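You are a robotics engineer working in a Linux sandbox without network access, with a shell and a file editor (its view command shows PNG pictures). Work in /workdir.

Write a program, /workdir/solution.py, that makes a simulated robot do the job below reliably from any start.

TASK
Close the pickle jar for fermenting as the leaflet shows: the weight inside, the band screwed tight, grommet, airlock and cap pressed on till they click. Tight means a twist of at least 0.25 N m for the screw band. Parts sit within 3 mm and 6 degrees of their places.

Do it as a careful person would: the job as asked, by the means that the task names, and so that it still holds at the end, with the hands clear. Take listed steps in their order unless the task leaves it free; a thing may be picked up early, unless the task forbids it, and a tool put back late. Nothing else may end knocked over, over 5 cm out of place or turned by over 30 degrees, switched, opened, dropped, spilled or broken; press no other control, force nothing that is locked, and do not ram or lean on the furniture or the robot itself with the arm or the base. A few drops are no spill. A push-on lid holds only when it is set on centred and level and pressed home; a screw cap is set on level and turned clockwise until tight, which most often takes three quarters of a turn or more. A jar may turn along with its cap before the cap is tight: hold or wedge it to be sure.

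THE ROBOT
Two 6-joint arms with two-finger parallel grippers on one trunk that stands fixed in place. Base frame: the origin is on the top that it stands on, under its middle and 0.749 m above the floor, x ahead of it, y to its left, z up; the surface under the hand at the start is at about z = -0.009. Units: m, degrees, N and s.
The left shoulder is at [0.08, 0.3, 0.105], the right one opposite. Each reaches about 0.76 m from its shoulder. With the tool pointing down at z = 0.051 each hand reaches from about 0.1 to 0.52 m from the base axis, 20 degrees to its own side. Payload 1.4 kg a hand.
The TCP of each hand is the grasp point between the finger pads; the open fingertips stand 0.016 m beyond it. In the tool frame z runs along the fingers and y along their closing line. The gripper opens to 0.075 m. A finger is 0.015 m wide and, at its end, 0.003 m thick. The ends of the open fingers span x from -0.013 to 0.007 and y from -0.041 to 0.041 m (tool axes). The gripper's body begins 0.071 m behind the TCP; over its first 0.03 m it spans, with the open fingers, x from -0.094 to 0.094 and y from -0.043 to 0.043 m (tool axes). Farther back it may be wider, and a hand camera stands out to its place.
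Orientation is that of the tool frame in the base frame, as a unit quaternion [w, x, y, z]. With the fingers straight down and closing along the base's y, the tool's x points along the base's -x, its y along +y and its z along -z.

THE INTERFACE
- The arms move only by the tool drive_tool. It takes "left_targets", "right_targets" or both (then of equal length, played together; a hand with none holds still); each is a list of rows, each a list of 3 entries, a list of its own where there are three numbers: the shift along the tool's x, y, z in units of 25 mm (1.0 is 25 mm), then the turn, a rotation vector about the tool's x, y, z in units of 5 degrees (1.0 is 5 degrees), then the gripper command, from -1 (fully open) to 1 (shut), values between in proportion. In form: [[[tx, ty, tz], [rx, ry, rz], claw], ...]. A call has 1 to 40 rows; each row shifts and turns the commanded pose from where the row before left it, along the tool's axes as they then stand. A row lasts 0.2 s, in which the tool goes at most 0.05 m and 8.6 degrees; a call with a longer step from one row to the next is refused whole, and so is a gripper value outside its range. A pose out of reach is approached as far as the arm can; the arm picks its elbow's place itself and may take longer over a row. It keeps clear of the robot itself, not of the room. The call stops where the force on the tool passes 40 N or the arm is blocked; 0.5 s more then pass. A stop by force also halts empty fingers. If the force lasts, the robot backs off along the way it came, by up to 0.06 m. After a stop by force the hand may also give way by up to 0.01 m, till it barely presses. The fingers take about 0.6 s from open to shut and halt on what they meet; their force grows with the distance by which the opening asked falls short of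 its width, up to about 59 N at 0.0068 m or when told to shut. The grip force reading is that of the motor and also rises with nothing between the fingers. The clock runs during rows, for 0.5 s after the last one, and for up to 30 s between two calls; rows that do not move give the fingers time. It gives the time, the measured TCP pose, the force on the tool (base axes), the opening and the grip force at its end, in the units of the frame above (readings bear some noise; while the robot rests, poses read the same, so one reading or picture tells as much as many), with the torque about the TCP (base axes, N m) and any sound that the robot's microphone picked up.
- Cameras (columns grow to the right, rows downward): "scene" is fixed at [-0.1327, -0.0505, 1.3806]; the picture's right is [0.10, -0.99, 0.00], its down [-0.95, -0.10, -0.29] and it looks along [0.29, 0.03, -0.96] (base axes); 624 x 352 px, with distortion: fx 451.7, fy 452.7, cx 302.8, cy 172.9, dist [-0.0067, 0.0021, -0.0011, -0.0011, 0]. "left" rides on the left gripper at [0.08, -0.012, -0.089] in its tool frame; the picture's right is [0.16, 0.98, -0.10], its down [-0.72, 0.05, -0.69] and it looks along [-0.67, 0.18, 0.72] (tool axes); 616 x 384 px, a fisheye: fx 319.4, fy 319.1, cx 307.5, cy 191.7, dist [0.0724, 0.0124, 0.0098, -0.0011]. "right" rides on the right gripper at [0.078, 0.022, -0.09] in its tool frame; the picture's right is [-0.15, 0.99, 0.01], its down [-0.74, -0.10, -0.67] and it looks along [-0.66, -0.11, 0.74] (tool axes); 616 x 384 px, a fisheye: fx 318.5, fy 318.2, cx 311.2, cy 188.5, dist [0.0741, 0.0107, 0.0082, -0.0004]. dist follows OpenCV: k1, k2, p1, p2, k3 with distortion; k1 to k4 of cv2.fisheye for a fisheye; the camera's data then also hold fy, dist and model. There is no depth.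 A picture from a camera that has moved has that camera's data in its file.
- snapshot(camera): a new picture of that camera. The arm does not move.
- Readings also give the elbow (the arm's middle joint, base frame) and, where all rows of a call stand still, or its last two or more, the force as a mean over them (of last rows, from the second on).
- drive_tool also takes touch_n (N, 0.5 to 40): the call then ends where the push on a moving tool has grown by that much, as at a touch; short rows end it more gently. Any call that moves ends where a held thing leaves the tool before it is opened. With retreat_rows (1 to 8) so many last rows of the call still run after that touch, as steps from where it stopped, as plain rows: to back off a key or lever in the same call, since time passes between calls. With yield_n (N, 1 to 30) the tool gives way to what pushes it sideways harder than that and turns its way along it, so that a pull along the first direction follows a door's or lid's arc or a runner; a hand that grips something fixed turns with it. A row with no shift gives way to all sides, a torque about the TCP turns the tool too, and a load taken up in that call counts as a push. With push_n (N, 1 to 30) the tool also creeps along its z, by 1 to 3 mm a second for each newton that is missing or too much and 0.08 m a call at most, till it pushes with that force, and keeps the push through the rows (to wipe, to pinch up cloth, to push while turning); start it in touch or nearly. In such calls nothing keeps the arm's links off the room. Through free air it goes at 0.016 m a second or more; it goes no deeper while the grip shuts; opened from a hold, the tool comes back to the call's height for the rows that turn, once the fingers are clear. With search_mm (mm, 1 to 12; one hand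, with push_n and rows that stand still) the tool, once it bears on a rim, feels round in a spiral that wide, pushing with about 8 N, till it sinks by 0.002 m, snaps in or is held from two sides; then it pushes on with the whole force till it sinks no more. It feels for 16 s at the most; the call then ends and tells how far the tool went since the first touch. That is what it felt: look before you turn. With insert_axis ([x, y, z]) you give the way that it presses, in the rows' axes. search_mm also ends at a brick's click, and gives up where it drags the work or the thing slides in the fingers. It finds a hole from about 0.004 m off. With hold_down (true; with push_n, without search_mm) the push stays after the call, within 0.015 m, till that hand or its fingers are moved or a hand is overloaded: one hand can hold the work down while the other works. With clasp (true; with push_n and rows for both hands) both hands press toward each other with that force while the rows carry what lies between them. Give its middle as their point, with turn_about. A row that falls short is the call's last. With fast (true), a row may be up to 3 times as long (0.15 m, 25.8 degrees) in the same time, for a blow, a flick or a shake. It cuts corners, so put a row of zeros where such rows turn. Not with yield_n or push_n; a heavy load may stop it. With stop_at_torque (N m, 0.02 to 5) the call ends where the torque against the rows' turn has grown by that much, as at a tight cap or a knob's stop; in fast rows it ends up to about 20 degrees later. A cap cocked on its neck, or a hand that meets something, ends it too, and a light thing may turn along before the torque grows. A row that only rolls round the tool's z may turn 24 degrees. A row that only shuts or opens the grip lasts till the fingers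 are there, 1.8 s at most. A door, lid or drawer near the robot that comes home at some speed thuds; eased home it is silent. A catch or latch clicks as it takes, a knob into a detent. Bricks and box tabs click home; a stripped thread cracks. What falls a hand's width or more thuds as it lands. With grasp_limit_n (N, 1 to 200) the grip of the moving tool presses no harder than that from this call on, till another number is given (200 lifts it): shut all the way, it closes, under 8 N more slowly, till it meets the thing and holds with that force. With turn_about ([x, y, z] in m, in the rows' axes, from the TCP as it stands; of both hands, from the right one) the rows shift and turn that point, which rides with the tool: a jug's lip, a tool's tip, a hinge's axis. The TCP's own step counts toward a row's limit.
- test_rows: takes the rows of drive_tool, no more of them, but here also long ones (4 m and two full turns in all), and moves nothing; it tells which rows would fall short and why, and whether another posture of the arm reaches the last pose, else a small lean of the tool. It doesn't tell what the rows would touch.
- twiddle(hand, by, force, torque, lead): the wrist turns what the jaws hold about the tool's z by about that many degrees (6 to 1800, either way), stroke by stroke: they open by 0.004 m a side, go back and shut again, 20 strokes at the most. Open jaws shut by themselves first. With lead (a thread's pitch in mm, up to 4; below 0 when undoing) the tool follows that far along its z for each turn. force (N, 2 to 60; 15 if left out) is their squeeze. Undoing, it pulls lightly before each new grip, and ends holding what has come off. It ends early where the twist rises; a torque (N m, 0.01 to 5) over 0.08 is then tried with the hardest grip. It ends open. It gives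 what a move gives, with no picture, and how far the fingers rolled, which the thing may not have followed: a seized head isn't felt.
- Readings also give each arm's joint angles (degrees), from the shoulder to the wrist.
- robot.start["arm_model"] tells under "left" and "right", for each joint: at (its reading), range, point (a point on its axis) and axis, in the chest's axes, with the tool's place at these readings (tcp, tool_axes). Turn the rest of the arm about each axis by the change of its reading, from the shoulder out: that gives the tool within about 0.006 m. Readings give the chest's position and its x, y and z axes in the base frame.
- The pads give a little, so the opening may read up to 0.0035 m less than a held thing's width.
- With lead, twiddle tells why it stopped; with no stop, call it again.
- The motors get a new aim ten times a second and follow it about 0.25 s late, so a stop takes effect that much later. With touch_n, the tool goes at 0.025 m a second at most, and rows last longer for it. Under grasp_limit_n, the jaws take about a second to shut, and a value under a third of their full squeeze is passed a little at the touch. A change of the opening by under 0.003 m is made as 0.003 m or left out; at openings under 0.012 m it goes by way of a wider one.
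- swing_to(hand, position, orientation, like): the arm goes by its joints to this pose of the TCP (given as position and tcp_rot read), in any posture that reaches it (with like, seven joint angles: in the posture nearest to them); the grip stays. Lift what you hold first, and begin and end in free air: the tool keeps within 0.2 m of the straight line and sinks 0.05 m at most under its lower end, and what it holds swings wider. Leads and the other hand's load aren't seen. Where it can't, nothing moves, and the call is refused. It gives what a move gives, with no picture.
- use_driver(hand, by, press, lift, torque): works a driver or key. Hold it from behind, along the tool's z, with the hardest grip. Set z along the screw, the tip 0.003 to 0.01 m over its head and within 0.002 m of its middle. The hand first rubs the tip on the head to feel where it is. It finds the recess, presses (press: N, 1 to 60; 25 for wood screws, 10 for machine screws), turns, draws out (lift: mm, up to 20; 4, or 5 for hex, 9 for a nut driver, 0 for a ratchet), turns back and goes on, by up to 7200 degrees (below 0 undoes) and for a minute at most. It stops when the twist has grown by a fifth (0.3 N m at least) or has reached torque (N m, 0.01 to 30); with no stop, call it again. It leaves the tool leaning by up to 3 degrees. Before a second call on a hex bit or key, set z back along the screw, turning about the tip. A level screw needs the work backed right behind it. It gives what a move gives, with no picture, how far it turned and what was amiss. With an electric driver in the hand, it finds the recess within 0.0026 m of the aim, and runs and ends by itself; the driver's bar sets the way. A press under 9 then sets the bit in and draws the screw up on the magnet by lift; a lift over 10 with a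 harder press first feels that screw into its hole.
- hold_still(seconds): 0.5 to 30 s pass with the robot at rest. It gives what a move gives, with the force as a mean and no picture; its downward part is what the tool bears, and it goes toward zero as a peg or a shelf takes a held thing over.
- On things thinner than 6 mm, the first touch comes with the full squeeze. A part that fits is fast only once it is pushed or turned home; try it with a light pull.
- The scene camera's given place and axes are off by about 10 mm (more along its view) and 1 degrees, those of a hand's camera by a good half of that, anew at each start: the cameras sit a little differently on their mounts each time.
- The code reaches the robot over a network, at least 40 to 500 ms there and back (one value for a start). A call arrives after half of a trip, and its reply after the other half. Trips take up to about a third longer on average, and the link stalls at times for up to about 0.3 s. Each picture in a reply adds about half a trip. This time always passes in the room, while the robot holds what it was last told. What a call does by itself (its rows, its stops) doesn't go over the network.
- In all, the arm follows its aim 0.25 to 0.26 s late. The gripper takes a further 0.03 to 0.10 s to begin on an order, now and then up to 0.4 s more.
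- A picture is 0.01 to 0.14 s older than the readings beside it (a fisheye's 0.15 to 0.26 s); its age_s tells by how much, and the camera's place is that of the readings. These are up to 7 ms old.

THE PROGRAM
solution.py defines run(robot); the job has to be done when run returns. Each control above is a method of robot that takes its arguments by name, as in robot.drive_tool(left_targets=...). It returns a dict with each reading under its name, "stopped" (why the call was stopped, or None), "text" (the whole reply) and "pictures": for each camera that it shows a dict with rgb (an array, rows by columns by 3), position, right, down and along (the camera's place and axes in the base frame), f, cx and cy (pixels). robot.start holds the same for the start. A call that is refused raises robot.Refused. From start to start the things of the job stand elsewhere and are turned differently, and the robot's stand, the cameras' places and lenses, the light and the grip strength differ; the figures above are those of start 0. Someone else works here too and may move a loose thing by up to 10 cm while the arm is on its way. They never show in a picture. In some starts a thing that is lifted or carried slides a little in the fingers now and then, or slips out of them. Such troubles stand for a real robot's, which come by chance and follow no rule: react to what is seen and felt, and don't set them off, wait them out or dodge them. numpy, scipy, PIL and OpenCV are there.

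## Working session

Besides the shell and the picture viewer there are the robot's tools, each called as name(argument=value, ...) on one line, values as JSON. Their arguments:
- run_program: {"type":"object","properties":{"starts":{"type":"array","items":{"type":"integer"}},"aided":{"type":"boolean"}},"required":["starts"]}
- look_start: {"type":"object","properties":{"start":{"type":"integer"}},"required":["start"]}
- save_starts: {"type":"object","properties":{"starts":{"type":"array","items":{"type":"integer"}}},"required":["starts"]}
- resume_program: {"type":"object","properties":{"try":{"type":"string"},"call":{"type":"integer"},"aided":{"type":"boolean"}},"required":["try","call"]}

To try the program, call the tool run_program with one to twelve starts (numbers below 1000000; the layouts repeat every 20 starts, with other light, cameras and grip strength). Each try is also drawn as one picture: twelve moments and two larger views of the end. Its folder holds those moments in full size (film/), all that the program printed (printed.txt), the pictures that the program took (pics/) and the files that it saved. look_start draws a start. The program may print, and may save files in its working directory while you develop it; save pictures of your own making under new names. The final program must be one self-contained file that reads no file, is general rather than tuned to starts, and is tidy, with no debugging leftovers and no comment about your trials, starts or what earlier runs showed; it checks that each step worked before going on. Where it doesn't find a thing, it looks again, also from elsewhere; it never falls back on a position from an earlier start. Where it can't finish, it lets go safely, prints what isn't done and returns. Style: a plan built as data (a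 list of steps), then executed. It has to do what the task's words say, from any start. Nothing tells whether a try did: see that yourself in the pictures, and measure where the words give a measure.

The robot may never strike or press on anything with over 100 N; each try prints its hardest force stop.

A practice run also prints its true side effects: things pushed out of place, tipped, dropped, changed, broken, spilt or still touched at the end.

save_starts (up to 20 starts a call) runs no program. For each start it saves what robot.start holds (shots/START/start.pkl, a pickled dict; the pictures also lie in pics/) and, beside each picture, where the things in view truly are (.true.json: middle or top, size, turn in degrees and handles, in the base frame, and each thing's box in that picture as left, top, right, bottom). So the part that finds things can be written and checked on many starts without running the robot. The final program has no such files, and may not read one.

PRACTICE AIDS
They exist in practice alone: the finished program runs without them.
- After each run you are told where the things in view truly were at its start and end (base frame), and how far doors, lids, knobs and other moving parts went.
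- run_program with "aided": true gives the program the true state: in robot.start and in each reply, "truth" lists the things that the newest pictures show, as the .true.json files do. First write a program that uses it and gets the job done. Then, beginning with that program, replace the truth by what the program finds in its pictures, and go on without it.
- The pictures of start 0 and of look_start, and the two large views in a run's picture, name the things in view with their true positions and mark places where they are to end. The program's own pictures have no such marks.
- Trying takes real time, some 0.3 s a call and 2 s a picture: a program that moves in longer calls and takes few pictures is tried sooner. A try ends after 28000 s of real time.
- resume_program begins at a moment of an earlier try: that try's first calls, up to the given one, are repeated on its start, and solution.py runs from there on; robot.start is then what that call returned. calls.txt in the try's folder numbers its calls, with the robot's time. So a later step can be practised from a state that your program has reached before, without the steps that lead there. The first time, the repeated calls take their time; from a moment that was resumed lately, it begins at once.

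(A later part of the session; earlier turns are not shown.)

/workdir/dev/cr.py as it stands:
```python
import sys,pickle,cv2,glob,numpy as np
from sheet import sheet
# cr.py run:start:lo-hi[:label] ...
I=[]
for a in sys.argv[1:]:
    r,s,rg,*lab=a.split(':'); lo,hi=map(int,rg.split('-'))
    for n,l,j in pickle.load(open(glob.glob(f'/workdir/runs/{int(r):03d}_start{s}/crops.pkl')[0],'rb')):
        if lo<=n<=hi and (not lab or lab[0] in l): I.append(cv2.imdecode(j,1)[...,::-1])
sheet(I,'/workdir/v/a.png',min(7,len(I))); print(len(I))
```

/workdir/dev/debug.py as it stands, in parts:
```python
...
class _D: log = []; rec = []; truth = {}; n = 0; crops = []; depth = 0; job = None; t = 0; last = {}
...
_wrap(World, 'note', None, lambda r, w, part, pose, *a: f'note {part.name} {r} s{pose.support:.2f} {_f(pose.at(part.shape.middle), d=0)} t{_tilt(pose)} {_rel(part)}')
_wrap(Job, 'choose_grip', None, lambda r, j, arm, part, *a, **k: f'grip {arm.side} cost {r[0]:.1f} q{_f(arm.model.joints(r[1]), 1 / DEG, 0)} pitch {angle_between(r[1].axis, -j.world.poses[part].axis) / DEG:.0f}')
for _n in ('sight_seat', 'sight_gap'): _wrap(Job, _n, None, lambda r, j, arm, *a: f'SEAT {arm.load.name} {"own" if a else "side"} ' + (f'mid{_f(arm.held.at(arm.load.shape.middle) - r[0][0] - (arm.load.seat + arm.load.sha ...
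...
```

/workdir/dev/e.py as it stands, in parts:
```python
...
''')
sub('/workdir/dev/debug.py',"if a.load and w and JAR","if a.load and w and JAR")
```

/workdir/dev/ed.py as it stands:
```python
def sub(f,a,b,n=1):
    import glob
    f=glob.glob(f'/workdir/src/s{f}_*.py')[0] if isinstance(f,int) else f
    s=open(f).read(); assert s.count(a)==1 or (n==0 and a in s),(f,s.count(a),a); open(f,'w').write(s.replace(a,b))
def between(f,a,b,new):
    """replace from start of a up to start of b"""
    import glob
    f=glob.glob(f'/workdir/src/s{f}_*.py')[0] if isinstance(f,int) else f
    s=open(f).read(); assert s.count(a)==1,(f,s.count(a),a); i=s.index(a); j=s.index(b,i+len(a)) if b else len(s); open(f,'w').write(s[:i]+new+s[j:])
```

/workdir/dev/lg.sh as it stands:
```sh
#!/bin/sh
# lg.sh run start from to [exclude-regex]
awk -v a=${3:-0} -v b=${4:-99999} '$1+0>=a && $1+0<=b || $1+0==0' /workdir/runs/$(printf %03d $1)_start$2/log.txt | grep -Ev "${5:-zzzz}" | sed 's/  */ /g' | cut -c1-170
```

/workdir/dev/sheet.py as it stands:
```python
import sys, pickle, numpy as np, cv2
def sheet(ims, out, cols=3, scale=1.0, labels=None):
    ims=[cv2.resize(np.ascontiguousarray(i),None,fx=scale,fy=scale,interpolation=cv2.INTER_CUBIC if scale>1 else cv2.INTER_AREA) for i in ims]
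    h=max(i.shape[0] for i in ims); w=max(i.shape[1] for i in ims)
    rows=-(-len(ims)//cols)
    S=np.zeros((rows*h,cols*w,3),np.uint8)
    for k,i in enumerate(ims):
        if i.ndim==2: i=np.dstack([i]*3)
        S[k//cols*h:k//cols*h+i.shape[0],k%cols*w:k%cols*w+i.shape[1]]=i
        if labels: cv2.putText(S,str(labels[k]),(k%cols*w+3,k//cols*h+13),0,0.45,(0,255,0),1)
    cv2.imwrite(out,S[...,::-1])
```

```bash
cd /workdir && cp -r src src_022 && cd dev && ./lg.sh 22 53 135 152 'sight |blend|watch|like'; echo; ./lg.sh 22 61 26 40 'sight |blend|watch|like|note (j|s|v|g)' ; ./lg.sh 22 61 90 104 'sight |blend|watch|like'
```

```text
 0 === look over the table t=0.0
 135 l n5 (237 129 192) e(-0.2 -0.2 -0.3) F(-2 2 -2) Mz0.00 w16.0 T(1 0 0) t0
 135 inspect
 136 l n5 (228 150 204) e(-1.6 0.2 -0.5) F(1 -1 2) Mz-0.04 w74.9 T(1 0 0) t0
 138 r n3 (182 -22 230) e(-0.4 -0.9 -0.7) F(-0 -2 -2) Mz0.00 w74.9 T(1 0 0) t0
 139 INSPECT sealing ring True me(-0.1 -0.0 -0.7) t0.5 T(1 0 0) t0
 139 === lay the lid on the ring t=264.9
 139 present
 139 take
 139 grip left cost inf q(-52 123 -134 9 -11 113) pitch 10
 139 grip right cost 5.9 q(80 38 -35 18 15 -45) pitch 22
 140 l n38 (9 677 351) e(-1.2 0.3 0.1) F(-0 -3 -4) Mz0.00 w74.9 T(147 208 12) t0
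 141 r n16 (149 196 75) e(1.7 1.6 2.7) F(-1 -2 -0) Mz-0.04 w74.9 T(147 208 12) t0
 142 note vented lid True s0.71 (130 210 12) t0.1 T(147 208 12) t0
 142 weigh 7.0 -> (130.4 210.5 7.2)
 142 grip right cost 7.5 q(81 39 -37 20 15 -44) pitch 22
 143 ! drive_tool {'right hand out of reach, approached as far as the arm can': "row 3 (row 3: the arm would meet the robot's body; short by 0.01 m and 0.0 degrees)"}
 143 r n6 (142 200 58) e(0.0 0.0 0.0) F(1 1 2) Mz0.02 w74.9 T(147 208 12) t0
 143 PRINT Setback: the hand met something on its way.
 143 recover
 143 present
 143 take
 143 grip left cost inf q(-53 124 -135 8 -11 111) pitch 10
 143 grip right cost 9.7 q(81 39 -37 20 15 -44) pitch 22
 145 r n3 (144 193 70) e(0.9 -1.1 -2.2) F(1 7 1) Mz-0.02 w74.9 T(147 208 12) t0
 146 note vented lid True s0.70 (132 210 13) t0.1 T(147 208 12) t0
 146 weigh 7.0 -> (131.9 210.7 7.6)
 146 grip right cost 10.1 q(81 39 -37 19 15 -45) pitch 22
 147 ! drive_tool {'right hand out of reach, approached as far as the arm can': "row 3 (row 3: the arm would meet the robot's body; short by 0.01 m and 0.0 degrees)"}
 147 r n6 (141 197 57) e(0.0 0.0 0.0) F(1 -0 1) Mz0.00 w74.9 T(147 208 12) t0
 147 PRINT Setback: the hand met something on its way.
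 147 recover
 147 present
 147 take
 147 grip left cost inf q(-53 123 -134 8 -11 112) pitch 10
 147 grip right cost 12.5 q(81 39 -37 19 15 -45) pitch 22
 149 r n3 (145 194 70) e(0.1 0.4 -2.2) F(0 3 -0) Mz-0.04 w74.9 T(147 208 12) t0
 150 note vented lid True s0.71 (132 210 13) t0.1 T(147 208 12) t0
 150 weigh 7.0 -> (131.7 210.6 7.5)
 150 grip right cost 13.1 q(81 39 -37 19 15 -45) pitch 22
 151 ! drive_tool {'right hand out of reach, approached as far as the arm can': "row 3 (row 3: the arm would meet the robot's body; short by 0.01 m and 0.0 degrees)"}
 151 r n6 (142 199 60) e(0.0 0.0 0.0) F(0 -2 1) Mz-0.01 w74.9 T(147 208 12) t0
 151 PRINT Setback: the hand met something on its way.
 151 recover
 151 present
 151 take
 151 grip left cost inf q(-53 123 -134 8 -11 112) pitch 10
 151 grip right cost 15.5 q(81 39 -37 19 15 -45) pitch 22

 0 === look over the table t=0.0
 27 r n29 (214 -456 272) e(-0.5 -1.1 0.2) F(0 -0 -0) Mz0.01 w0.0 
 27 note airlock cap True s0.55 (368 -92 13) t0.4 T(360 -94 14) t0
 27 note airlock float True s0.57 (253 -145 7) t0.9 T(245 -146 8) t0
 27 note airlock True s0.37 (381 7 41) t1.2 T(373 4 42) t0
 27 === mess t=61.5
 27 take
 27 grip left cost 4.5 q(-84 45 -65 23 40 97) pitch 40
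 27 grip right cost 1.2 q(10 54 -93 -1 35 34) pitch 50
 28 r n20 (286 -172 57) e(-0.2 -0.2 -1.4) F(-3 -0 0) Mz0.02 w42.5 T(245 -146 8) t0
 29 note airlock float True s0.61 (249 -146 7) t0.7 T(245 -146 8) t0
 29 weigh -7.7 -> (249.3 -146.5 -7.8)
 29 grip right cost 2.2 q(10 54 -94 -1 34 34) pitch 50
 30 r n6 (262 -157 36) e(1.3 -1.4 2.4) F(0 -1 1) Mz0.01 w42.5 T(245 -146 8) t0
 31 r n3 (260 -156 34) e(0.0 -1.3 2.0) F(1 -0 0) Mz0.05 w42.5 T(245 -146 8) t0
 31 lower (4, 0.005)
 32 r n3 (256 -153 33) e(1.2 -2.1 2.3) F(6 -2 4) Mz0.22 w42.5 T(245 -146 8) t0
 33 r n3 (255 -152 32) e(-0.1 -2.4 5.6) F(9 -2 11) Mz0.64 w42.2 T(245 -146 8) t0
 33 LOWERED 25.0 
 33 PRINT Setback: the fingers did not come down beside the airlock float.
 33 recover
 34 r n6 (253 -151 62) e(-1.1 -0.7 -2.6) F(0 -0 -1) Mz-0.01 w42.5 T(245 -146 8) t0
 34 take
 34 grip left cost 5.6 q(-67 26 -28 -6 34 80) pitch 35
 34 grip right cost 2.8 q(8 62 -104 41 50 91) pitch 50
 35 r n12 (374 -136 54) e(-0.4 -1.5 -0.6) F(-0 0 2) Mz0.03 w60.5 T(360 -94 14) t0
 36 note airlock cap True s0.78 (366 -94 14) t4.4 T(360 -94 14) t0
 36 weigh 7.3 -> (365.7 -93.6 7.4)
 36 grip right cost 3.6 q(8 63 -105 41 50 91) pitch 50
 37 r n5 (367 -109 31) e(-1.0 -0.9 0.3) F(3 -2 4) Mz0.22 w60.5 T(360 -94 14) t0
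 37 lower (4, 0.005)
 38 r n3 (367 -105 31) e(0.1 -2.8 1.3) F(1 -5 7) Mz-0.16 w60.5 T(360 -94 14) t0
 39 r n3 (367 -105 30) e(-0.1 0.1 8.8) F(3 -2 11) Mz0.31 w60.5 T(360 -94 14) t0
 39 LOWERED 7.6 
 39 PRINT Setback: the fingers did not come down beside the airlock cap.
 39 recover
 40 r n6 (366 -107 63) e(-0.8 -1.5 -2.0) F(0 0 -2) Mz0.01 w60.5 T(360 -94 14) t0
 40 === stand the jar where both hands reach it t=114.9
 40 grip left cost 1.8 q(2 57 -69 17 2 1) pitch 10
 40 grip right cost inf q(55 14 -0 -27 21 -128) pitch 22
 40 grip left cost 2.2 q(-18 98 -120 27 -5 33) pitch 10
 40 grip right cost 5.7 q(71 29 -22 25 -1 3) pitch 32
 40 grip left cost 5.6 q(-20 61 -75 4 -23 108) pitch 24
 40 grip right cost inf q(60 26 -17 6 -34 63) pitch 38
 40 grip left cost 1.9 q(14 100 -121 28 1 -9) pitch 10
 40 grip right cost inf q(71 15 -0 -24 21 -111) pitch 22
 40 grip left cost 1.8 q(-71 59 -72 20 -0 3) pitch 10
 40 grip right cost 3.2 q(60 102 -122 43 0 0) pitch 22
 40 grip left cost 3.1 q(-43 56 -61 17 6 -20) pitch 16
 40 grip right cost 4.4 q(42 66 -79 37 6 -8) pitch 26
 40 grip left cost 4.1 q(-66 53 -64 32 -1 -0) pitch 24
 40 grip right cost 4.9 q(42 114 -134 51 -6 11) pitch 32
 40 grip left cost 3.6 q(-52 45 -50 22 -1 -1) pitch 20
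 40 grip right cost 4.3 q(34 81 -106 51 2 -3) pitch 28
 40 grip left cost 2.1 q(2 59 -72 21 2 1) pitch 12
 40 grip right cost inf q(57 14 -0 -21 13 -124) pitch 12
 40 grip left cost 1.7 q(-18 95 -118 29 -1 4) pitch 10
 40 grip right cost 5.7 q(71 29 -22 25 -1 3) pitch 32
 40 grip left cost 2.0 q(-24 66 -84 26 0 -3) pitch 12
 40 grip right cost 4.7 q(54 30 -21 13 -6 15) pitch 24
 40 grip left cost 2.3 q(14 102 -122 29 3 -17) pitch 12
 40 grip right cost inf q(73 16 -0 -20 12 -107) pitch 12
 40 grip left cost 5.8 q(-76 55 -65 1 25 -109) pitch 26
 40 grip right cost 3.2 q(60 102 -122 43 0 0) pitch 22
 40 grip left cost 3.2 q(-42 58 -65 21 -1 2) pitch 18
 40 grip right cost 3.0 q(43 57 -62 21 4 -9) pitch 16
 40 grip left cost 5.6 q(-70 37 -34 -3 23 -86) pitch 24
 40 grip right cost 3.6 q(39 106 -127 43 -0 2) pitch 24
 40 grip left cost 4.7 q(-54 43 -46 16 15 -45) pitch 22
 40 grip right cost 4.2 q(35 74 -94 37 -9 27) pitch 20
 40 grip left cost 2.4 q(2 61 -75 24 1 1) pitch 14
 40 grip right cost inf q(57 15 -0 -20 11 -123) pitch 10
 40 grip left cost 2.3 q(-18 99 -121 33 1 -4) pitch 14
 40 grip right cost 5.7 q(71 29 -22 25 -1 3) pitch 32
 40 grip left cost 2.3 q(-24 68 -86 29 0 -3) pitch 14
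 40 grip right cost 4.4 q(53 31 -24 16 1 1) pitch 24
 40 grip left cost 2.6 q(14 104 -124 30 4 -17) pitch 14
 40 grip right cost inf q(74 16 -0 -19 10 -107) pitch 10
 40 grip left cost 5.4 q(-75 58 -69 6 24 -99) pitch 24
 40 grip right cost 4.0 q(63 102 -123 42 -10 24) pitch 24
 40 grip left cost 4.6 q(-40 51 -54 2 -19 78) pitch 20
 40 grip right cost 3.7 q(44 54 -57 11 -12 58) pitch 16
 40 grip left cost 8.1 q(-75 37 -37 -3 38 -91) pitch 38
 40 grip right cost 4.0 q(36 105 -126 42 10 -22) pitch 24
 40 grip left cost inf q(-47 30 -23 -9 -26 86) pitch 26
 40 grip right cost 4.6 q(31 65 -81 13 20 -97) pitch 20
 40 grip left cost 2.1 q(2 59 -72 21 2 1) pitch 12
 40 grip right cost inf q(57 14 -0 -22 14 -125) pitch 14
 40 grip left cost 1.7 q(-18 95 -118 29 -1 4) pitch 10
 40 grip right cost 5.7 q(71 29 -22 25 -1 3) pitch 32
 40 grip left cost 1.7 q(-24 65 -81 23 0 -3) pitch 10
 40 grip right cost 5.3 q(55 30 -22 13 -13 30) pitch 26
 40 grip left cost 2.3 q(14 102 -122 29 3 -17) pitch 12
 40 grip right cost inf q(73 16 -0 -21 14 -108) pitch 14
 40 grip left cost 2.2 q(-71 61 -75 23 -2 11) pitch 12
 40 grip right cost 2.1 q(60 94 -115 34 0 -0) pitch 14
 40 grip left cost 3.8 q(-43 52 -55 6 15 -66) pitch 16
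 40 grip right cost 4.5 q(45 50 -51 -0 -16 90) pitch 18
 40 grip left cost 4.1 q(-66 53 -64 32 -1 -0) pitch 24
 40 grip right cost 4.1 q(41 108 -129 45 -4 10) pitch 26
 40 grip left cost 4.1 q(-53 43 -47 18 10 -30) pitch 20
 40 grip right cost 3.4 q(34 77 -98 42 2 -3) pitch 22
 40 grip left cost 1.8 q(2 57 -69 17 2 1) pitch 10
 40 grip right cost inf q(56 14 -0 -23 16 -126) pitch 16
 40 grip left cost 1.7 q(-18 95 -118 29 -1 4) pitch 10
 40 grip right cost 5.7 q(71 29 -22 25 -1 3) pitch 32
 40 grip left cost 1.7 q(-24 65 -81 23 0 -3) pitch 10
 40 grip right cost 4.7 q(52 30 -22 14 7 -14) pitch 24
 40 grip left cost 1.9 q(14 100 -121 28 1 -9) pitch 10
 40 grip right cost inf q(72 15 -0 -21 16 -109) pitch 16
 40 grip left cost 1.8 q(-71 59 -72 20 -0 3) pitch 10
 40 grip right cost 2.4 q(60 96 -117 36 0 -0) pitch 16
 40 grip left cost 3.2 q(-42 56 -61 16 -7 24) pitch 16
 40 grip right cost 3.6 q(44 61 -69 27 -3 13) pitch 20
 40 grip left cost 4.1 q(-66 53 -64 32 -1 -0) pitch 24
 40 grip right cost 4.1 q(41 108 -129 45 -4 10) pitch 26
 40 grip left cost 3.9 q(-52 44 -49 21 5 -15) pitch 20
 40 grip right cost 3.7 q(34 78 -101 45 2 -3) pitch 24
 40 grip left cost 1.8 q(2 57 -69 17 2 1) pitch 10
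 40 grip right cost inf q(56 14 -0 -24 18 -126) pitch 18
 40 grip left cost 2.3 q(-18 99 -121 26 -6 40) pitch 10
 40 grip right cost 5.7 q(71 29 -22 25 -1 3) pitch 32
 40 grip left cost 1.7 q(-24 65 -81 23 0 -3) pitch 10
 40 grip right cost 10.6 q(46 28 -22 10 35 -61) pitch 38
 40 grip left cost 1.9 q(14 100 -121 28 1 -9) pitch 10
 40 grip right cost inf q(72 15 -0 -22 18 -109) pitch 18
 40 grip left cost 1.8 q(-71 59 -72 20 -0 3) pitch 10
 40 grip right cost 3.0 q(60 100 -120 40 0 0) pitch 20
 40 grip left cost 3.4 q(-43 55 -60 14 9 -35) pitch 16
 40 grip right cost 4.1 q(42 65 -76 34 6 -8) pitch 24
 40 grip left cost 4.1 q(-66 53 -64 32 -1 -0) pitch 24
 40 grip right cost 4.6 q(41 112 -132 49 -5 10) pitch 30
 40 grip left cost 3.6 q(-52 45 -50 22 -1 -1) pitch 20
 40 grip right cost 4.0 q(34 80 -103 48 2 -3) pitch 26
 40 grip left cost 1.8 q(2 57 -69 17 2 1) pitch 10
 40 grip right cost inf q(55 14 -0 -26 19 -127) pitch 20
 40 grip left cost 2.7 q(-16 100 -122 21 -9 72) pitch 10
 40 grip right cost 8.8 q(71 26 -16 21 -5 10) pitch 32
 40 grip left cost 1.7 q(-25 65 -81 23 -1 4) pitch 10
 40 grip right cost 5.9 q(53 31 -24 16 1 1) pitch 24
 40 grip left cost 1.9 q(14 100 -121 28 1 -9) pitch 10
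 40 grip right cost inf q(71 15 -0 -23 20 -110) pitch 20
 40 grip left cost 1.8 q(-71 59 -72 20 -0 3) pitch 10
 40 grip right cost 3.2 q(60 102 -122 43 0 0) pitch 22
 40 grip left cost 3.0 q(-42 56 -62 17 4 -13) pitch 16
 40 grip right cost 4.3 q(43 67 -79 38 2 -1) pitch 26
 40 grip left cost 4.1 q(-66 53 -64 32 -1 -0) pitch 24
 40 grip right cost 4.9 q(42 114 -134 51 -6 11) pitch 32
 40 grip left cost 3.6 q(-52 45 -50 22 -1 -1) pitch 20
 40 grip right cost 4.3 q(34 81 -106 51 2 -3) pitch 28
 40 take
 40 grip left cost 1.5 q(-39 80 -78 6 0 -2) pitch 10
 40 grip right cost 3.0 q(58 47 -28 -3 1 -2) pitch 16
 0 === look over the table t=0.0
 90 l n3 (248 -78 32) e(-1.8 0.7 0.3) F(-1 1 1) Mz-0.03 w6.8 T(262 -70 13) t1
 91 l n3 (248 -78 31) e(-1.9 1.0 1.3) F(0 -0 3) Mz-0.02 w6.8 T(262 -70 13) t1
 92 l n3 (247 -78 30) e(-3.2 1.1 2.5) F(2 -3 8) Mz-0.07 w6.8 T(262 -70 12) t0
 92 LOWERED 1.1 T(262 -70 12) t0
 92 let_go
 93 l n3 (248 -78 31) e(-2.2 1.2 2.3) F(1 -2 6) Mz0.00 w6.8 T(262 -70 12) t0
 94 l n2 (248 -78 31) e(-2.2 1.1 2.7) F(1 -2 2) Mz0.02 w15.6 T(380 272 20) t0
 95 l n5 (249 -80 44) e(-1.2 -0.6 -2.1) F(-1 1 -1) Mz0.03 w15.6 T(380 272 20) t0
 96 l n5 (247 -75 72) e(-0.7 -0.2 -3.2) F(0 -1 -2) Mz0.01 w15.6 T(380 272 20) t0
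 96 take
 96 grip left cost inf q(-10 -35 -0 -126 11 -173) pitch 10
 96 grip right cost inf q(52 -26 -0 202 16 121) pitch 16
 96 rearrange
 96 take
 96 grip left cost inf q(21 81 -139 87 -42 -114) pitch 160
 96 grip right cost inf q(57 23 -20 37 23 -56) pitch 115
 96 PRINT Setback: there is no way to grip the glass weight.
 96 recover
 96 present
 96 find
 99 note glass weight True s0.49 (386 274 20) t140.2 T(380 272 20) t0
 99 take
 99 grip left cost inf q(8 -33 -0 -126 -23 176) pitch 10
 99 grip right cost inf q(59 -20 -0 -133 -5 130) pitch 16
 99 rearrange
 99 take
 99 grip left cost 18.8 q(15 46 -68 -4 -30 -33) pitch 105
 99 grip right cost inf q(71 25 -35 50 -31 -108) pitch 165
 100 r n16 (22 -681 359) e(-1.8 2.3 -0.8) F(-0 1 -1) Mz0.07 w60.5 T(380 272 20) t0
 101 l n26 (398 310 66) e(-3.4 0.2 2.2) F(-3 -1 0) Mz-0.03 w33.7 T(380 272 20) t0
 102 note glass weight True s0.60 (386 272 22) t3.1 T(380 272 20) t0
 102 weigh 7.3 -> (386.0 271.7 8.3)
 102 grip left cost 4.6 q(2 53 -66 -3 -7 -28) pitch 15
 102 grip left cost 0.1 q(-5 74 -92 25 -0 1) pitch 10
 102 grip right cost 4.7 q(60 24 -17 37 0 1) pitch 45
 103 l n14 (375 273 82) e(-1.6 -0.2 -1.4) F(4 -0 1) Mz0.07 w33.7 T(380 272 20) t0
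 104 note glass weight True s0.38 (391 273 16) t1.2 T(380 272 20) t0
 104 weigh 7.3 -> (389.5 272.9 6.2)
 104 grip left cost 0.8 q(-5 73 -92 25 -0 1) pitch 10
```

```bash
cd /workdir/dev && ./lg.sh 22 44 395 536 '^ *[0-9]+ +[lr] n[0-9]|sight |blend|lower \(|hold |watch|twist|take|rearr|present|recover|cost inf'
```

```text
 0 === look over the table t=0.0
 407 LOWERED 0.6 T(1 0 2) t1
 414 ! drive_tool {'heard': 'snap'}
 414 LOWERED -1.9 T(0 -1 1) t1
 414 let_go
 417 === put the float into the airlock t=709.8
 417 PRINT Setback: there is no way to grip the airlock float.
 417 find
 420 note airlock float False s0.21 (-20 -110 3) t89.3 T(-18 -113 4) t90
 432 note airlock float False s0.21 (-20 -110 3) t89.3 T(-18 -113 4) t90
 443 note airlock float True s0.38 (-19 -111 0) t89.5 T(-18 -113 4) t90
 443 PRINT Setback: there is no way to grip the airlock float.
 443 find
 446 note airlock float False s0.20 (-19 -110 6) t90.7 T(-18 -113 4) t90
 457 note airlock float False s0.04 (-21 -110 5) t2.0 T(-18 -113 4) t90
 468 note airlock float True s0.25 (-18 -111 2) t91.3 T(-18 -113 4) t90
 468 grip left cost 23.5 q(-94 37 -42 -5 -10 -69) pitch 105
 468 grip right cost 21.0 q(127 108 -133 45 -9 -29) pitch 105
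 470 note airlock float True s0.53 (-20 -109 3) t92.2 T(-18 -113 4) t90
 470 grip right cost 22.3 q(126 112 -135 48 -7 -30) pitch 110
 480 PRINT Setback: the hand does not come to rest where it should.
 481 grip left cost 26.5 q(-95 37 -42 -6 -9 -69) pitch 105
 481 grip right cost 24.0 q(126 112 -135 48 -7 -30) pitch 110
 483 note airlock float True s0.54 (-20 -110 3) t92.0 T(-18 -113 4) t90
 483 grip right cost 25.2 q(126 112 -135 48 -7 -30) pitch 110
 497 set_down
 497 grip left cost 24.5 q(-37 33 -42 7 -37 -74) pitch 125
 497 grip right cost 11.0 q(32 89 -117 64 8 -1) pitch 55
 497 grip left cost 17.8 q(-65 29 -24 -1 20 43) pitch 75
 497 grip left cost 21.9 q(-46 40 -42 17 -28 27) pitch 115
 497 grip right cost 17.2 q(33 84 -109 51 15 -65) pitch 65
 497 grip right cost 20.8 q(33 51 -60 -4 -12 84) pitch 100
 497 grip left cost 19.4 q(-54 34 -29 7 13 -33) pitch 105
 497 grip left cost 18.2 q(-45 48 -55 25 -7 -57) pitch 95
 497 grip right cost 20.3 q(36 67 -85 32 -8 27) pitch 105
 497 grip left cost 6.5 q(-33 25 -29 -4 -41 -67) pitch 50
 497 grip right cost 17.6 q(37 41 -45 -5 -1 -2) pitch 80
 497 grip left cost 9.5 q(-38 38 -43 8 -48 65) pitch 45
 497 grip right cost 17.7 q(36 41 -45 -7 10 -34) pitch 85
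 497 grip left cost 20.0 q(-46 35 -31 2 -22 30) pitch 75
 497 grip right cost 20.9 q(33 56 -68 9 24 -64) pitch 110
 497 grip right cost 21.6 q(32 51 -61 -3 -2 84) pitch 90
 497 grip left cost 18.8 q(-58 37 -34 5 19 -36) pitch 75
 497 grip left cost 21.4 q(-45 44 -51 18 -15 -56) pitch 95
 497 grip left cost 12.3 q(-73 30 -33 3 29 66) pitch 60
 497 grip right cost 8.2 q(29 99 -129 71 8 -1) pitch 50
 497 grip left cost 17.1 q(-63 30 -22 1 3 48) pitch 90
 497 grip right cost 8.0 q(32 101 -132 73 9 -36) pitch 50
 497 grip right cost 16.2 q(30 91 -117 51 15 -66) pitch 65
 497 grip right cost 19.4 q(22 89 -117 51 4 77) pitch 90
 497 grip left cost 17.8 q(-52 34 -29 10 -3 -32) pitch 100
 497 grip right cost 19.4 q(28 84 -108 46 -4 53) pitch 105
 497 grip left cost 20.0 q(-46 47 -57 30 -15 -57) pitch 90
 497 grip right cost 21.2 q(32 93 -123 68 -5 29) pitch 125
 497 grip left cost 11.1 q(-38 35 -46 15 -39 -72) pitch 55
 497 grip right cost 21.1 q(30 90 -118 64 8 -1) pitch 125
 497 grip left cost 20.6 q(-62 32 -27 1 7 49) pitch 95
 497 grip right cost 22.1 q(31 85 -110 52 15 -31) pitch 120
 497 grip right cost 18.9 q(34 76 -96 32 17 -61) pitch 110
 497 grip right cost 20.0 q(40 86 -109 41 8 -86) pitch 100
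 497 grip left cost 17.9 q(-54 43 -46 18 -3 -33) pitch 80
 497 grip right cost 18.2 q(33 88 -112 46 -6 58) pitch 75
 497 grip left cost 12.8 q(-67 29 -23 -4 36 -71) pitch 55
 497 grip right cost 8.3 q(40 103 -137 79 -16 34) pitch 45
 497 grip left cost 18.4 q(-40 53 -62 21 7 -84) pitch 80
 497 grip right cost 17.3 q(40 47 -52 17 -1 -2) pitch 80
 497 grip left cost 19.0 q(-40 33 -26 -6 -18 65) pitch 105
 497 grip right cost 11.0 q(32 62 -82 46 25 -32) pitch 55
 497 grip left cost 17.2 q(-43 33 -27 1 -4 32) pitch 95
 497 grip right cost 17.5 q(33 58 -73 25 1 111) pitch 85
 497 grip left cost 16.9 q(-44 31 -24 1 6 3) pitch 95
 497 grip right cost 10.4 q(28 45 -52 6 40 -108) pitch 50
 497 grip left cost 17.1 q(-33 28 -19 -3 -16 -18) pitch 90
 497 grip right cost 17.5 q(36 36 -33 1 -5 54) pitch 95
 497 grip left cost 16.7 q(-32 31 -25 -2 -10 -46) pitch 85
 497 grip right cost 17.0 q(35 27 -16 -7 6 23) pitch 90
 497 grip left cost 10.8 q(-22 32 -40 4 -38 -59) pitch 55
 497 grip right cost 17.0 q(40 27 -16 -5 -1 -2) pitch 95
 497 grip left cost 5.8 q(-19 44 -69 25 -46 -92) pitch 45
 497 grip right cost 17.1 q(46 26 -15 -7 -7 -26) pitch 90
 497 grip left cost 6.6 q(-28 63 -87 53 -39 35) pitch 45
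 497 grip right cost 18.8 q(40 33 -28 -3 16 -61) pitch 105
 497 grip left cost 13.7 q(-32 63 -82 48 -23 4) pitch 60
 497 grip right cost 18.8 q(38 52 -61 18 -5 86) pitch 85
 497 grip left cost 19.9 q(-34 32 -27 -3 -17 -17) pitch 95
 497 grip right cost 14.3 q(50 37 -37 -1 -34 64) pitch 60
 497 grip left cost 19.9 q(-33 33 -31 -2 -13 -46) pitch 100
 497 grip right cost 21.6 q(33 36 -36 2 15 20) pitch 95
 497 grip left cost 20.2 q(-37 42 -47 5 -11 -82) pitch 100
 497 grip right cost 19.8 q(38 37 -37 -5 7 -5) pitch 95
 497 grip left cost 22.2 q(-38 35 -33 -3 -34 64) pitch 120
 497 grip right cost 18.6 q(34 51 -59 14 20 -36) pitch 75
 497 grip left cost 19.5 q(-41 34 -31 1 -22 32) pitch 105
 497 grip right cost 18.8 q(34 49 -56 -1 -2 111) pitch 95
 497 grip left cost 17.8 q(-40 29 -20 -4 -17 5) pitch 95
 497 grip right cost 17.2 q(32 59 -73 23 0 80) pitch 90
 497 grip left cost 19.6 q(-34 29 -24 -2 -24 -18) pitch 85
 497 grip left cost 16.5 q(-35 31 -26 -4 -13 -49) pitch 80
 497 grip right cost 17.5 q(34 35 -33 -3 8 21) pitch 85
 497 grip left cost 6.3 q(-25 29 -36 -3 -40 -62) pitch 50
 497 grip right cost 16.4 q(38 34 -30 -3 7 -5) pitch 90
 497 grip left cost 5.8 q(-23 50 -79 34 -46 -98) pitch 45
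 497 grip right cost 18.6 q(37 39 -39 1 17 -34) pitch 100
 497 grip left cost 19.6 q(-40 36 -34 -2 -19 34) pitch 80
 497 grip right cost 20.0 q(39 36 -34 -7 20 -63) pitch 105
 497 grip left cost 18.5 q(-39 47 -53 16 -18 4) pitch 80
 497 grip right cost 19.0 q(39 43 -46 -3 -6 86) pitch 85
 497 grip left cost 19.2 q(-48 44 -46 7 15 -61) pitch 75
 497 grip right cost 23.1 q(32 34 -35 -7 18 16) pitch 105
 507 LOWERED -2.9 T(417 -6 19) t90
 507 let_go
 510 grip left cost 8.3 q(-19 44 -69 26 -46 -92) pitch 45
 510 grip right cost 17.2 q(42 30 -23 -2 2 -29) pitch 95
 513 note airlock float True s0.55 (412 -1 19) t90.1 T(415 -6 19) t89
 513 grip left cost 24.3 q(-30 48 -61 14 -22 -113) pitch 110
 513 grip left cost 18.4 q(-42 32 -25 -6 -14 55) pitch 100
 513 grip right cost 9.0 q(30 63 -85 47 32 -40) pitch 50
 516 note airlock float True s0.62 (413 -0 19) t89.4 T(415 -6 19) t89
 516 grip right cost 22.8 q(33 60 -80 49 31 -36) pitch 130
 516 grip left cost 5.8 q(-19 52 -82 38 -45 -103) pitch 45
 516 grip right cost 17.9 q(40 34 -28 -0 12 -38) pitch 100
 519 note airlock float True s0.56 (413 -1 18) t93.1 T(415 -6 19) t89
 519 grip left cost 24.4 q(-30 53 -71 26 -22 -113) pitch 115
 519 grip left cost 18.9 q(-42 32 -26 -5 -16 56) pitch 105
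 519 grip right cost 11.5 q(30 62 -82 44 31 -40) pitch 55
 522 note airlock float True s0.64 (413 -1 19) t89.4 T(415 -6 19) t89
 522 grip right cost 22.5 q(33 60 -80 48 31 -36) pitch 130
 522 PRINT Setback: the pictures do not agree on how the airlock float lies.
 523 grip left cost 5.8 q(-19 52 -82 38 -45 -104) pitch 45
 523 grip right cost 17.9 q(40 34 -28 -0 12 -38) pitch 100
 526 note airlock float True s0.57 (412 -1 18) t93.2 T(415 -6 19) t89
 526 grip left cost 24.4 q(-30 53 -71 26 -22 -113) pitch 115
 526 grip left cost 18.9 q(-42 32 -26 -5 -15 56) pitch 105
 526 grip right cost 11.5 q(30 62 -82 45 31 -40) pitch 55
 529 note airlock float True s0.63 (413 -1 19) t89.4 T(415 -6 19) t89
 529 grip right cost 22.6 q(33 60 -80 49 31 -36) pitch 130
 529 grip left cost 5.8 q(-19 52 -82 38 -45 -103) pitch 45
 529 grip right cost 17.9 q(40 34 -28 -0 12 -38) pitch 100
 532 note airlock float True s0.57 (412 -1 18) t93.0 T(415 -6 19) t89
 532 grip left cost 24.4 q(-30 53 -71 27 -22 -113) pitch 115
 532 grip left cost 18.8 q(-42 32 -26 -5 -16 56) pitch 105
 532 grip right cost 11.5 q(30 62 -82 44 31 -40) pitch 55
 535 note airlock float True s0.64 (413 -1 19) t89.5 T(415 -6 19) t89
 535 grip right cost 22.5 q(33 60 -80 48 31 -36) pitch 130
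 535 PRINT Setback: the pictures do not agree on how the airlock float lies.
 536 grip left cost 5.8 q(-19 52 -82 39 -45 -104) pitch 45
 536 grip right cost 17.9 q(40 34 -28 -1 12 -38) pitch 100
```

```bash
cd /workdir/dev && python - <<'E'
from ed import *
sub('/workdir/dev/debug.py',"lambda r, j, arm, part, *a, **k: f'grip {arm.side}","lambda r, j, arm, part, *a, **k: _D.caller == 'grasp' and f'grip {arm.side}")
E
python cr.py 22:44:513-522:match 22:75:615-640:match 22:77:530-560:match
```

```text
82
```

View /workdir/v/a.png

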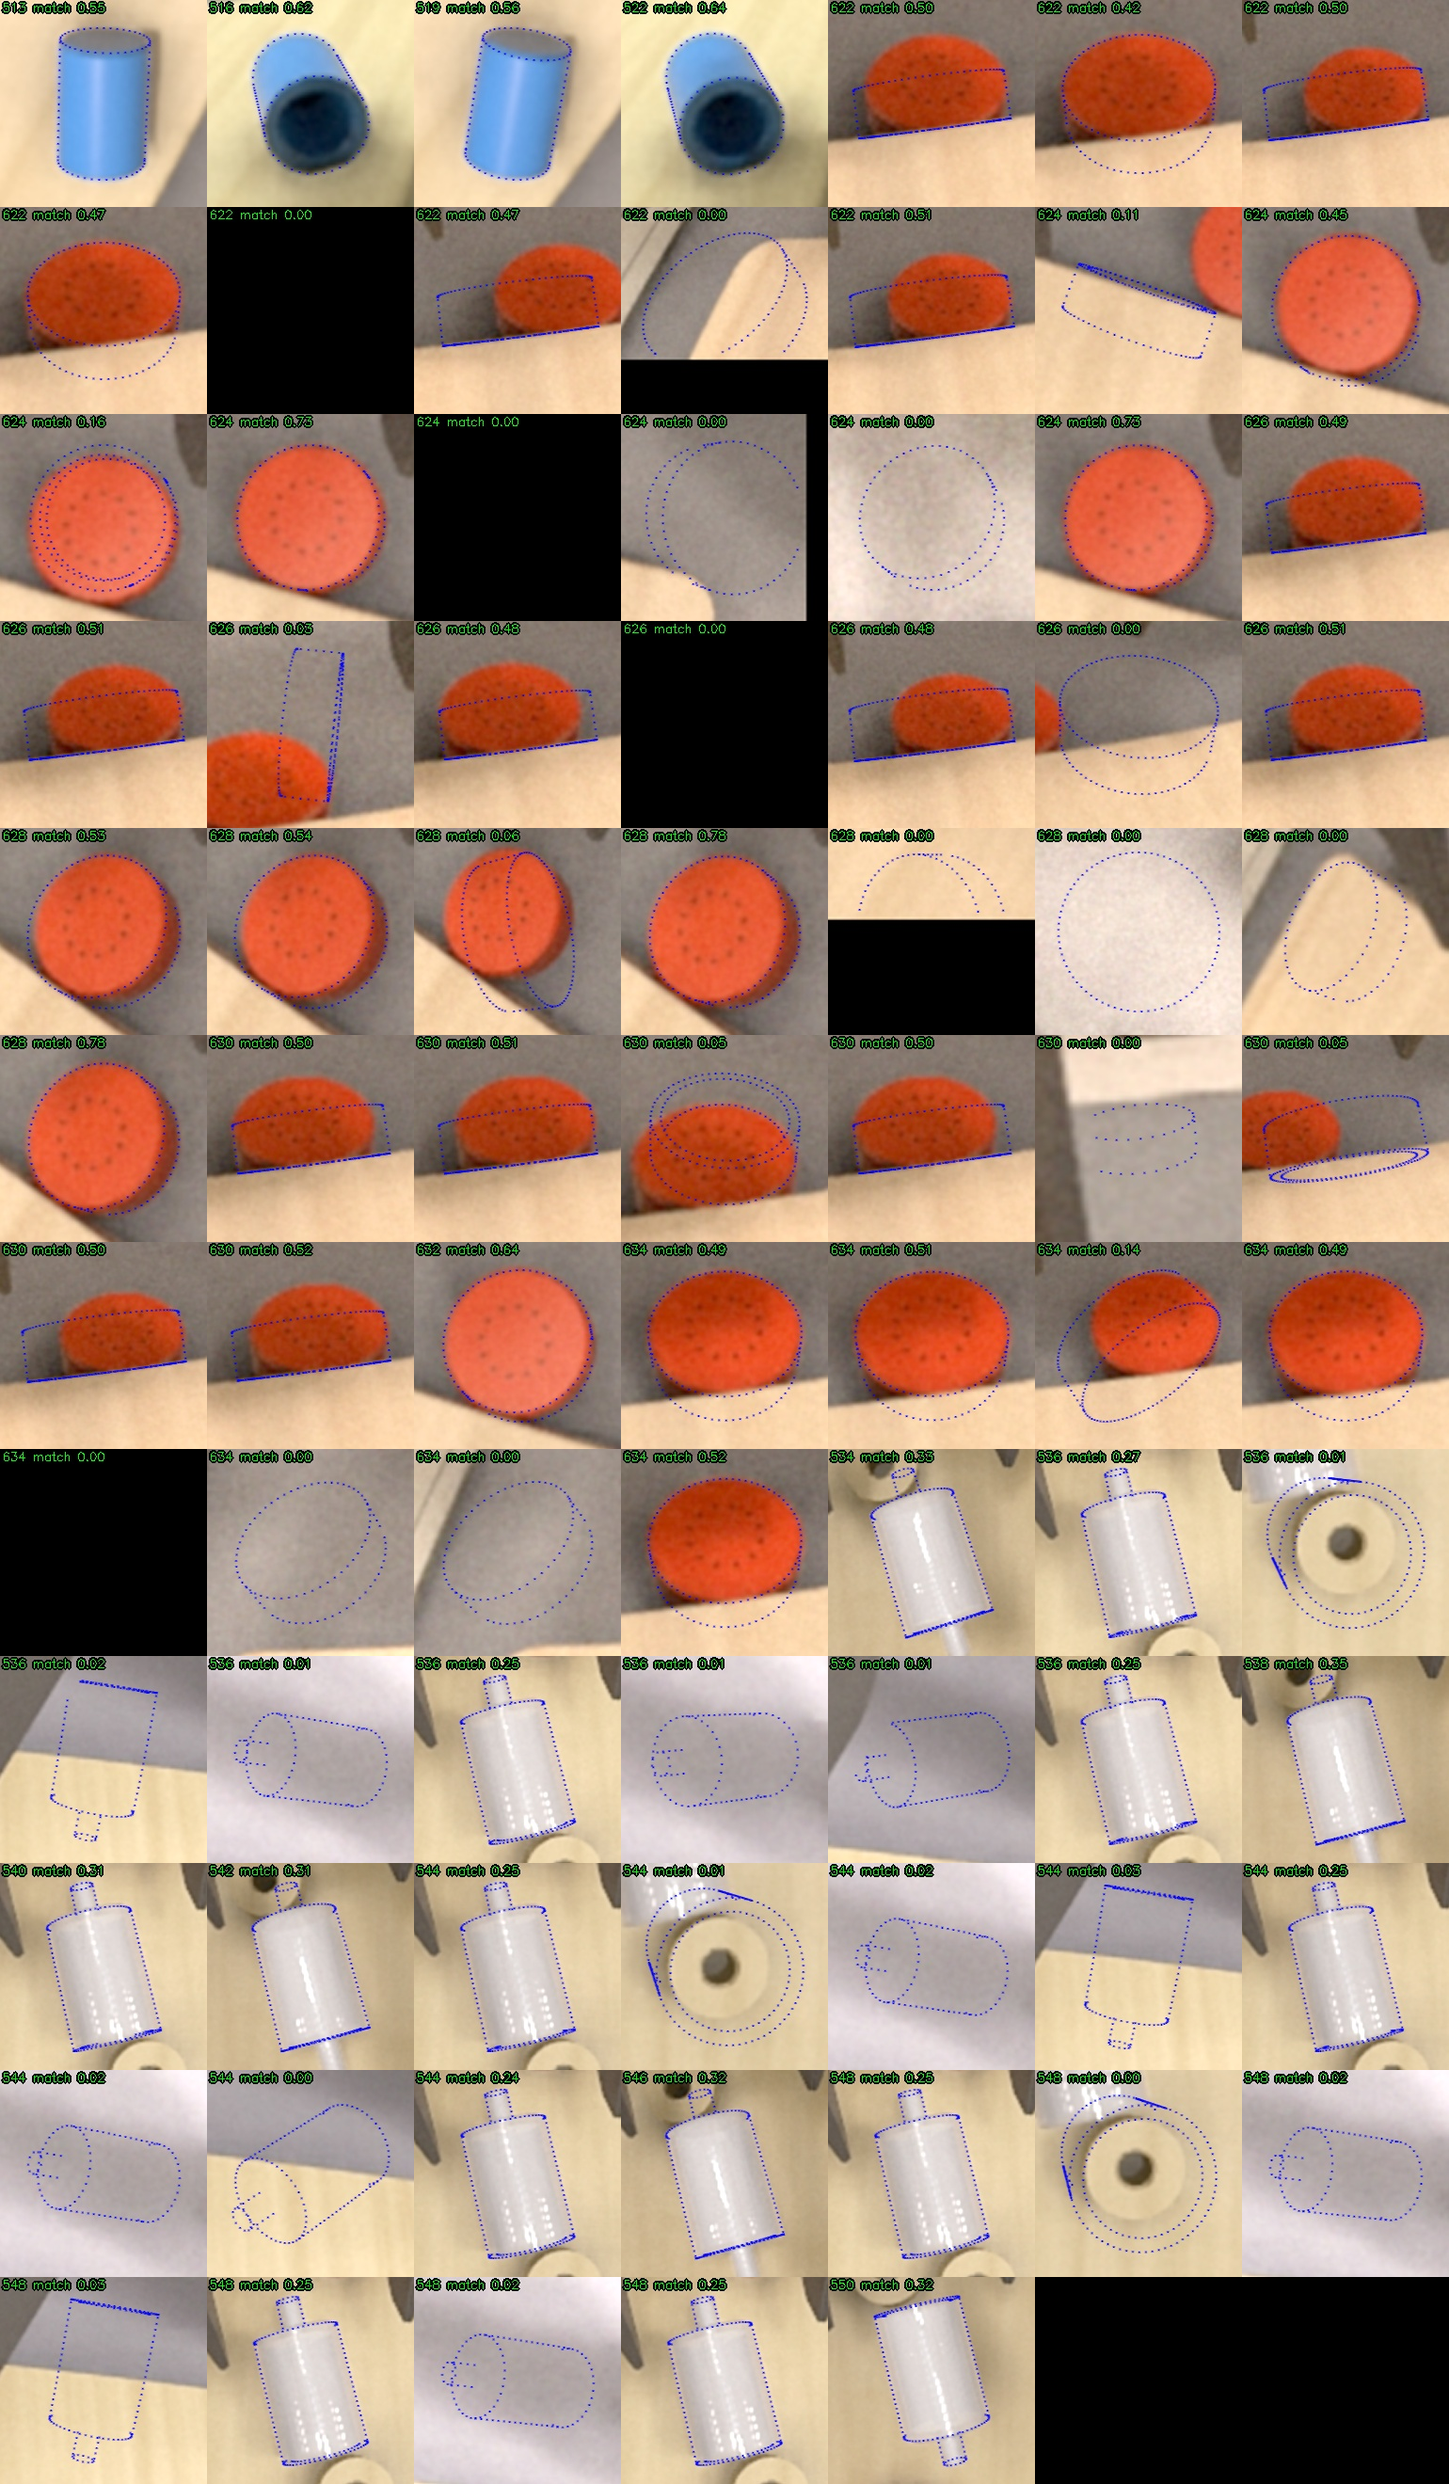

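```bash
cd /workdir/dev && X='sight |blend|watch|like|grip |take|recover|present|lower \('; ./lg.sh 22 74 28 56 "$X" | cut -c1-140; ./lg.sh 22 74 170 310 "$X|^ *[0-9]+ +[lr] n[0-9]"; ./lg.sh 22 74 292 301 "$X"; cat t_meet.py
```

```text
 0 === look over the table t=0.0
 28 r n20 (350 -168 86) e(-0.8 -1.6 -0.3) F(-1 -0 1) Mz0.03 w54.5 T(348 -124 41) t0
 29 note airlock True s0.38 (336 -126 46) t0.1 T(348 -124 41) t0
 29 weigh 14.9 -> (335.5 -125.3 15.2)
 30 r n6 (341 -138 64) e(-0.6 0.4 1.6) F(-2 0 1) Mz0.01 w54.5 T(348 -124 41) t0
 31 r n3 (342 -139 63) e(0.7 0.5 1.8) F(-4 1 1) Mz-0.04 w54.5 T(348 -124 41) t0
 32 r n4 (340 -133 61) e(0.7 0.7 5.1) F(2 -4 8) Mz-0.14 w54.2 T(348 -124 41) t0
 33 r n3 (340 -132 61) e(1.6 1.9 7.6) F(-1 -3 11) Mz-0.16 w54.2 T(348 -124 41) t0
 34 r n3 (340 -132 61) e(2.4 2.8 9.9) F(-1 -3 13) Mz-0.13 w54.2 T(348 -124 41) t0
 34 PRINT Setback: the hand met something on its way.
 35 r n6 (340 -133 90) e(1.3 0.8 0.8) F(1 -0 -1) Mz0.00 w54.5 T(348 -124 41) t0
 36 r n22 (205 -448 268) e(3.3 1.3 -0.1) F(-0 0 -1) Mz-0.03 w54.5 T(432 167 11) t0
 37 l n22 (461 194 61) e(0.7 -0.1 -0.7) F(-5 -2 0) Mz-0.02 w24.0 T(432 167 11) t0
 38 note sealing ring True s0.84 (420 167 16) t0.9 T(432 167 11) t0
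 38 weigh 10.9 -> (420.1 166.5 11.2)
 39 l n6 (448 171 37) e(0.7 0.8 1.2) F(-3 0 1) Mz-0.01 w24.0 T(432 167 11) t0
 40 l n3 (447 170 36) e(0.5 1.0 1.4) F(0 0 1) Mz-0.05 w24.0 T(432 167 11) t0
 41 l n3 (444 165 36) e(-0.3 1.3 2.5) F(4 2 1) Mz0.00 w24.0 T(430 163 11) t0
 42 l n3 (444 165 35) e(-0.3 1.1 4.1) F(3 2 4) Mz-0.08 w24.0 T(430 163 11) t0
 43 l n3 (444 165 34) e(-2.1 -1.6 10.3) F(3 2 7) Mz-0.09 w24.0 T(430 163 11) t0
 43 LOWERED 7.8 
 43 PRINT Setback: the fingers did not come down beside the sealing ring.
 44 l n6 (444 167 64) e(-0.0 1.8 -4.3) F(-0 -0 -2) Mz-0.01 w24.0 T(430 163 11) t0
 44 === stand the jar where both hands reach it t=131.9
 45 l n23 (260 82 175) e(-0.6 0.8 -1.2) F(2 -2 2) Mz-0.01 w75.0 T(280 72 69) t0
 46 note jar True s0.36 (271 69 76) t0.3 T(280 72 69) t0
 46 weigh 10.9 -> (271.4 68.8 12.8)
 47 l n5 (268 73 144) e(-0.6 1.0 -0.5) F(0 0 2) Mz-0.04 w75.0 T(280 72 69) t0
 48 l n5 (269 71 138) e(-0.8 0.5 0.7) F(0 0 2) Mz0.03 w75.0 T(280 72 69) t0
 49 l n3 (269 71 136) e(-1.3 0.4 -0.0) F(0 1 1) Mz-0.04 w75.0 T(280 72 69) t0
 50 l n2 (270 70 135) e(-0.5 -0.2 -1.0) F(-1 1 0) Mz0.02 w53.0 T(280 72 69) t0
 51 l n2 (270 70 135) e(-0.4 -0.1 -1.0) F(-1 1 1) Mz0.01 w52.7 T(280 72 69) t0
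 52 l n5 (269 71 145) e(-1.1 1.0 -3.6) F(-2 2 -10) Mz0.04 w52.7 T(279 73 79) t1
 53 ! drive_tool {'stopped': 'stopped in row 4 (left hand): the held thing left the tool; the commanded pose is now the measured one'}
 53 PRINT Setback: the jar slipped out of the fingers.
 53 find
 56 note jar True s0.35 (268 70 76) t0.4 T(278 73 69) t0
 0 === look over the table t=0.0
 171 inspect
 175 INSPECT sealing ring True me(0.2 0.0 0.1) t0.7 T(-1 0 0) t0
 175 === lay the lid on the ring t=390.6
 175 find
 178 note vented lid False s0.40 (407 82 16) t1.7 T(414 84 12) t0
 189 note vented lid False s0.06 (300 -218 21) t28.0 T(414 84 12) t0
 200 note vented lid False s0.02 (353 64 8) t5.3 T(414 84 12) t0
 200 PRINT Setback: the vented lid is nowhere to be seen.
 200 find
 203 note vented lid False s0.04 (-79 -191 3) t0.1 T(414 84 12) t0
 214 note vented lid False s0.12 (391 -235 23) t130.3 T(414 84 12) t0
 225 note vented lid False s0.05 (351 61 6) t4.1 T(414 84 12) t0
 225 PRINT Setback: the vented lid is nowhere to be seen.
 225 find
 228 note vented lid False s0.05 (-79 -194 3) t0.1 T(414 84 12) t0
 239 note vented lid False s0.06 (432 133 14) t62.4 T(414 84 12) t0
 250 note vented lid False s0.02 (703 480 3) t1.5 T(414 84 12) t0
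 250 PRINT Setback: the vented lid is nowhere to be seen.
 250 find
 253 note vented lid False s0.02 (-79 -186 3) t0.1 T(414 84 12) t0
 264 note vented lid False s0.08 (423 136 18) t37.7 T(414 84 12) t0
 275 note vented lid False s0.05 (351 61 6) t4.1 T(414 84 12) t0
 275 PRINT Setback: the vented lid is nowhere to be seen.
 275 find
 278 note vented lid True s0.75 (405 83 18) t0.8 T(414 84 12) t0
 280 note vented lid True s0.74 (413 87 19) t1.7 T(414 84 12) t0
 280 weigh 10.9 -> (414.3 86.7 12.5)
 293 LOWERED 1.2 
 293 weigh 13.8 -> (413.6 86.6 13.7)
 301 PRINT Setback: the hand does not come to rest where it should.
 306 note vented lid True s0.77 (403 83 16) t0.5 T(414 84 12) t0
 306 weigh 10.9 -> (402.6 82.8 11.2)
 0 === look over the table t=0.0
 292 r n3 (410 85 33) e(5.0 3.6 5.3) F(1 2 3) Mz0.01 w73.7 T(414 84 12) t0
 293 r n3 (409 84 32) e(4.4 3.5 6.4) F(4 5 7) Mz0.00 w73.5 T(414 84 12) t0
 293 LOWERED 1.2 
 293 weigh 13.8 -> (413.6 86.6 13.7)
 294 r n4 (410 85 33) e(3.9 3.4 0.4) F(4 5 2) Mz0.00 w73.7 T(414 84 12) t0
 295 r n3 (412 87 40) e(5.5 4.4 4.1) F(-5 -5 -1) Mz0.02 w73.7 T(414 84 12) t0
 296 r n3 (410 85 36) e(4.7 3.6 2.5) F(4 5 0) Mz0.00 w73.7 T(414 84 12) t0
 297 r n3 (411 86 38) e(5.3 4.0 3.8) F(-6 -7 -1) Mz0.04 w73.7 T(414 84 12) t0
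 298 r n3 (410 85 36) e(4.4 3.2 2.3) F(3 3 1) Mz0.02 w73.7 T(414 84 12) t0
 299 r n3 (411 87 38) e(5.2 4.7 4.0) F(-5 -6 -1) Mz0.05 w73.7 T(414 84 12) t0
 300 r n3 (410 85 35) e(4.5 4.0 1.6) F(2 3 0) Mz0.01 w73.7 T(414 84 12) t0
 301 r n3 (411 86 39) e(4.6 4.4 4.2) F(-5 -6 -1) Mz0.00 w73.7 T(414 84 12) t0
 301 PRINT Setback: the hand does not come to rest where it should.
exec(open('common.py').read())
for d in rundirs(*map(int,sys.argv[1:])):
    R=Replay(d); J=R.job; seen=set()
    for i,(n,kw,res) in enumerate(R.rec):
        if isinstance(res,str): continue
        k=[k for k in res if 'out of reach' in k]
        if not k or 'meet' not in res[k[0]]: continue
        for a in J.arms: a.note(res)
        S=[a.spheres(a.joints,a.width) for a in J.arms]
        D=cdist(S[0][0],S[1][0])-S[0][1][:,None]-S[1][1]; u,v=np.unravel_index(D.argmin(),D.shape)
        key=tuple((J.arms[1].tool.place*100).round())
        if key in seen: continue
        seen.add(key)
        print(R.name,i,k[0][:5],res[k[0]][-62:-22],'gap %.0f'%(D.min()*1e3),'L',u-len(D),(S[0][0][u]*1e3).round(),'R',v,(S[1][0][v]*1e3).round(),np.degrees(J.arms[0].joints).round(),np.degrees(J.arms[1].joints).round())
```

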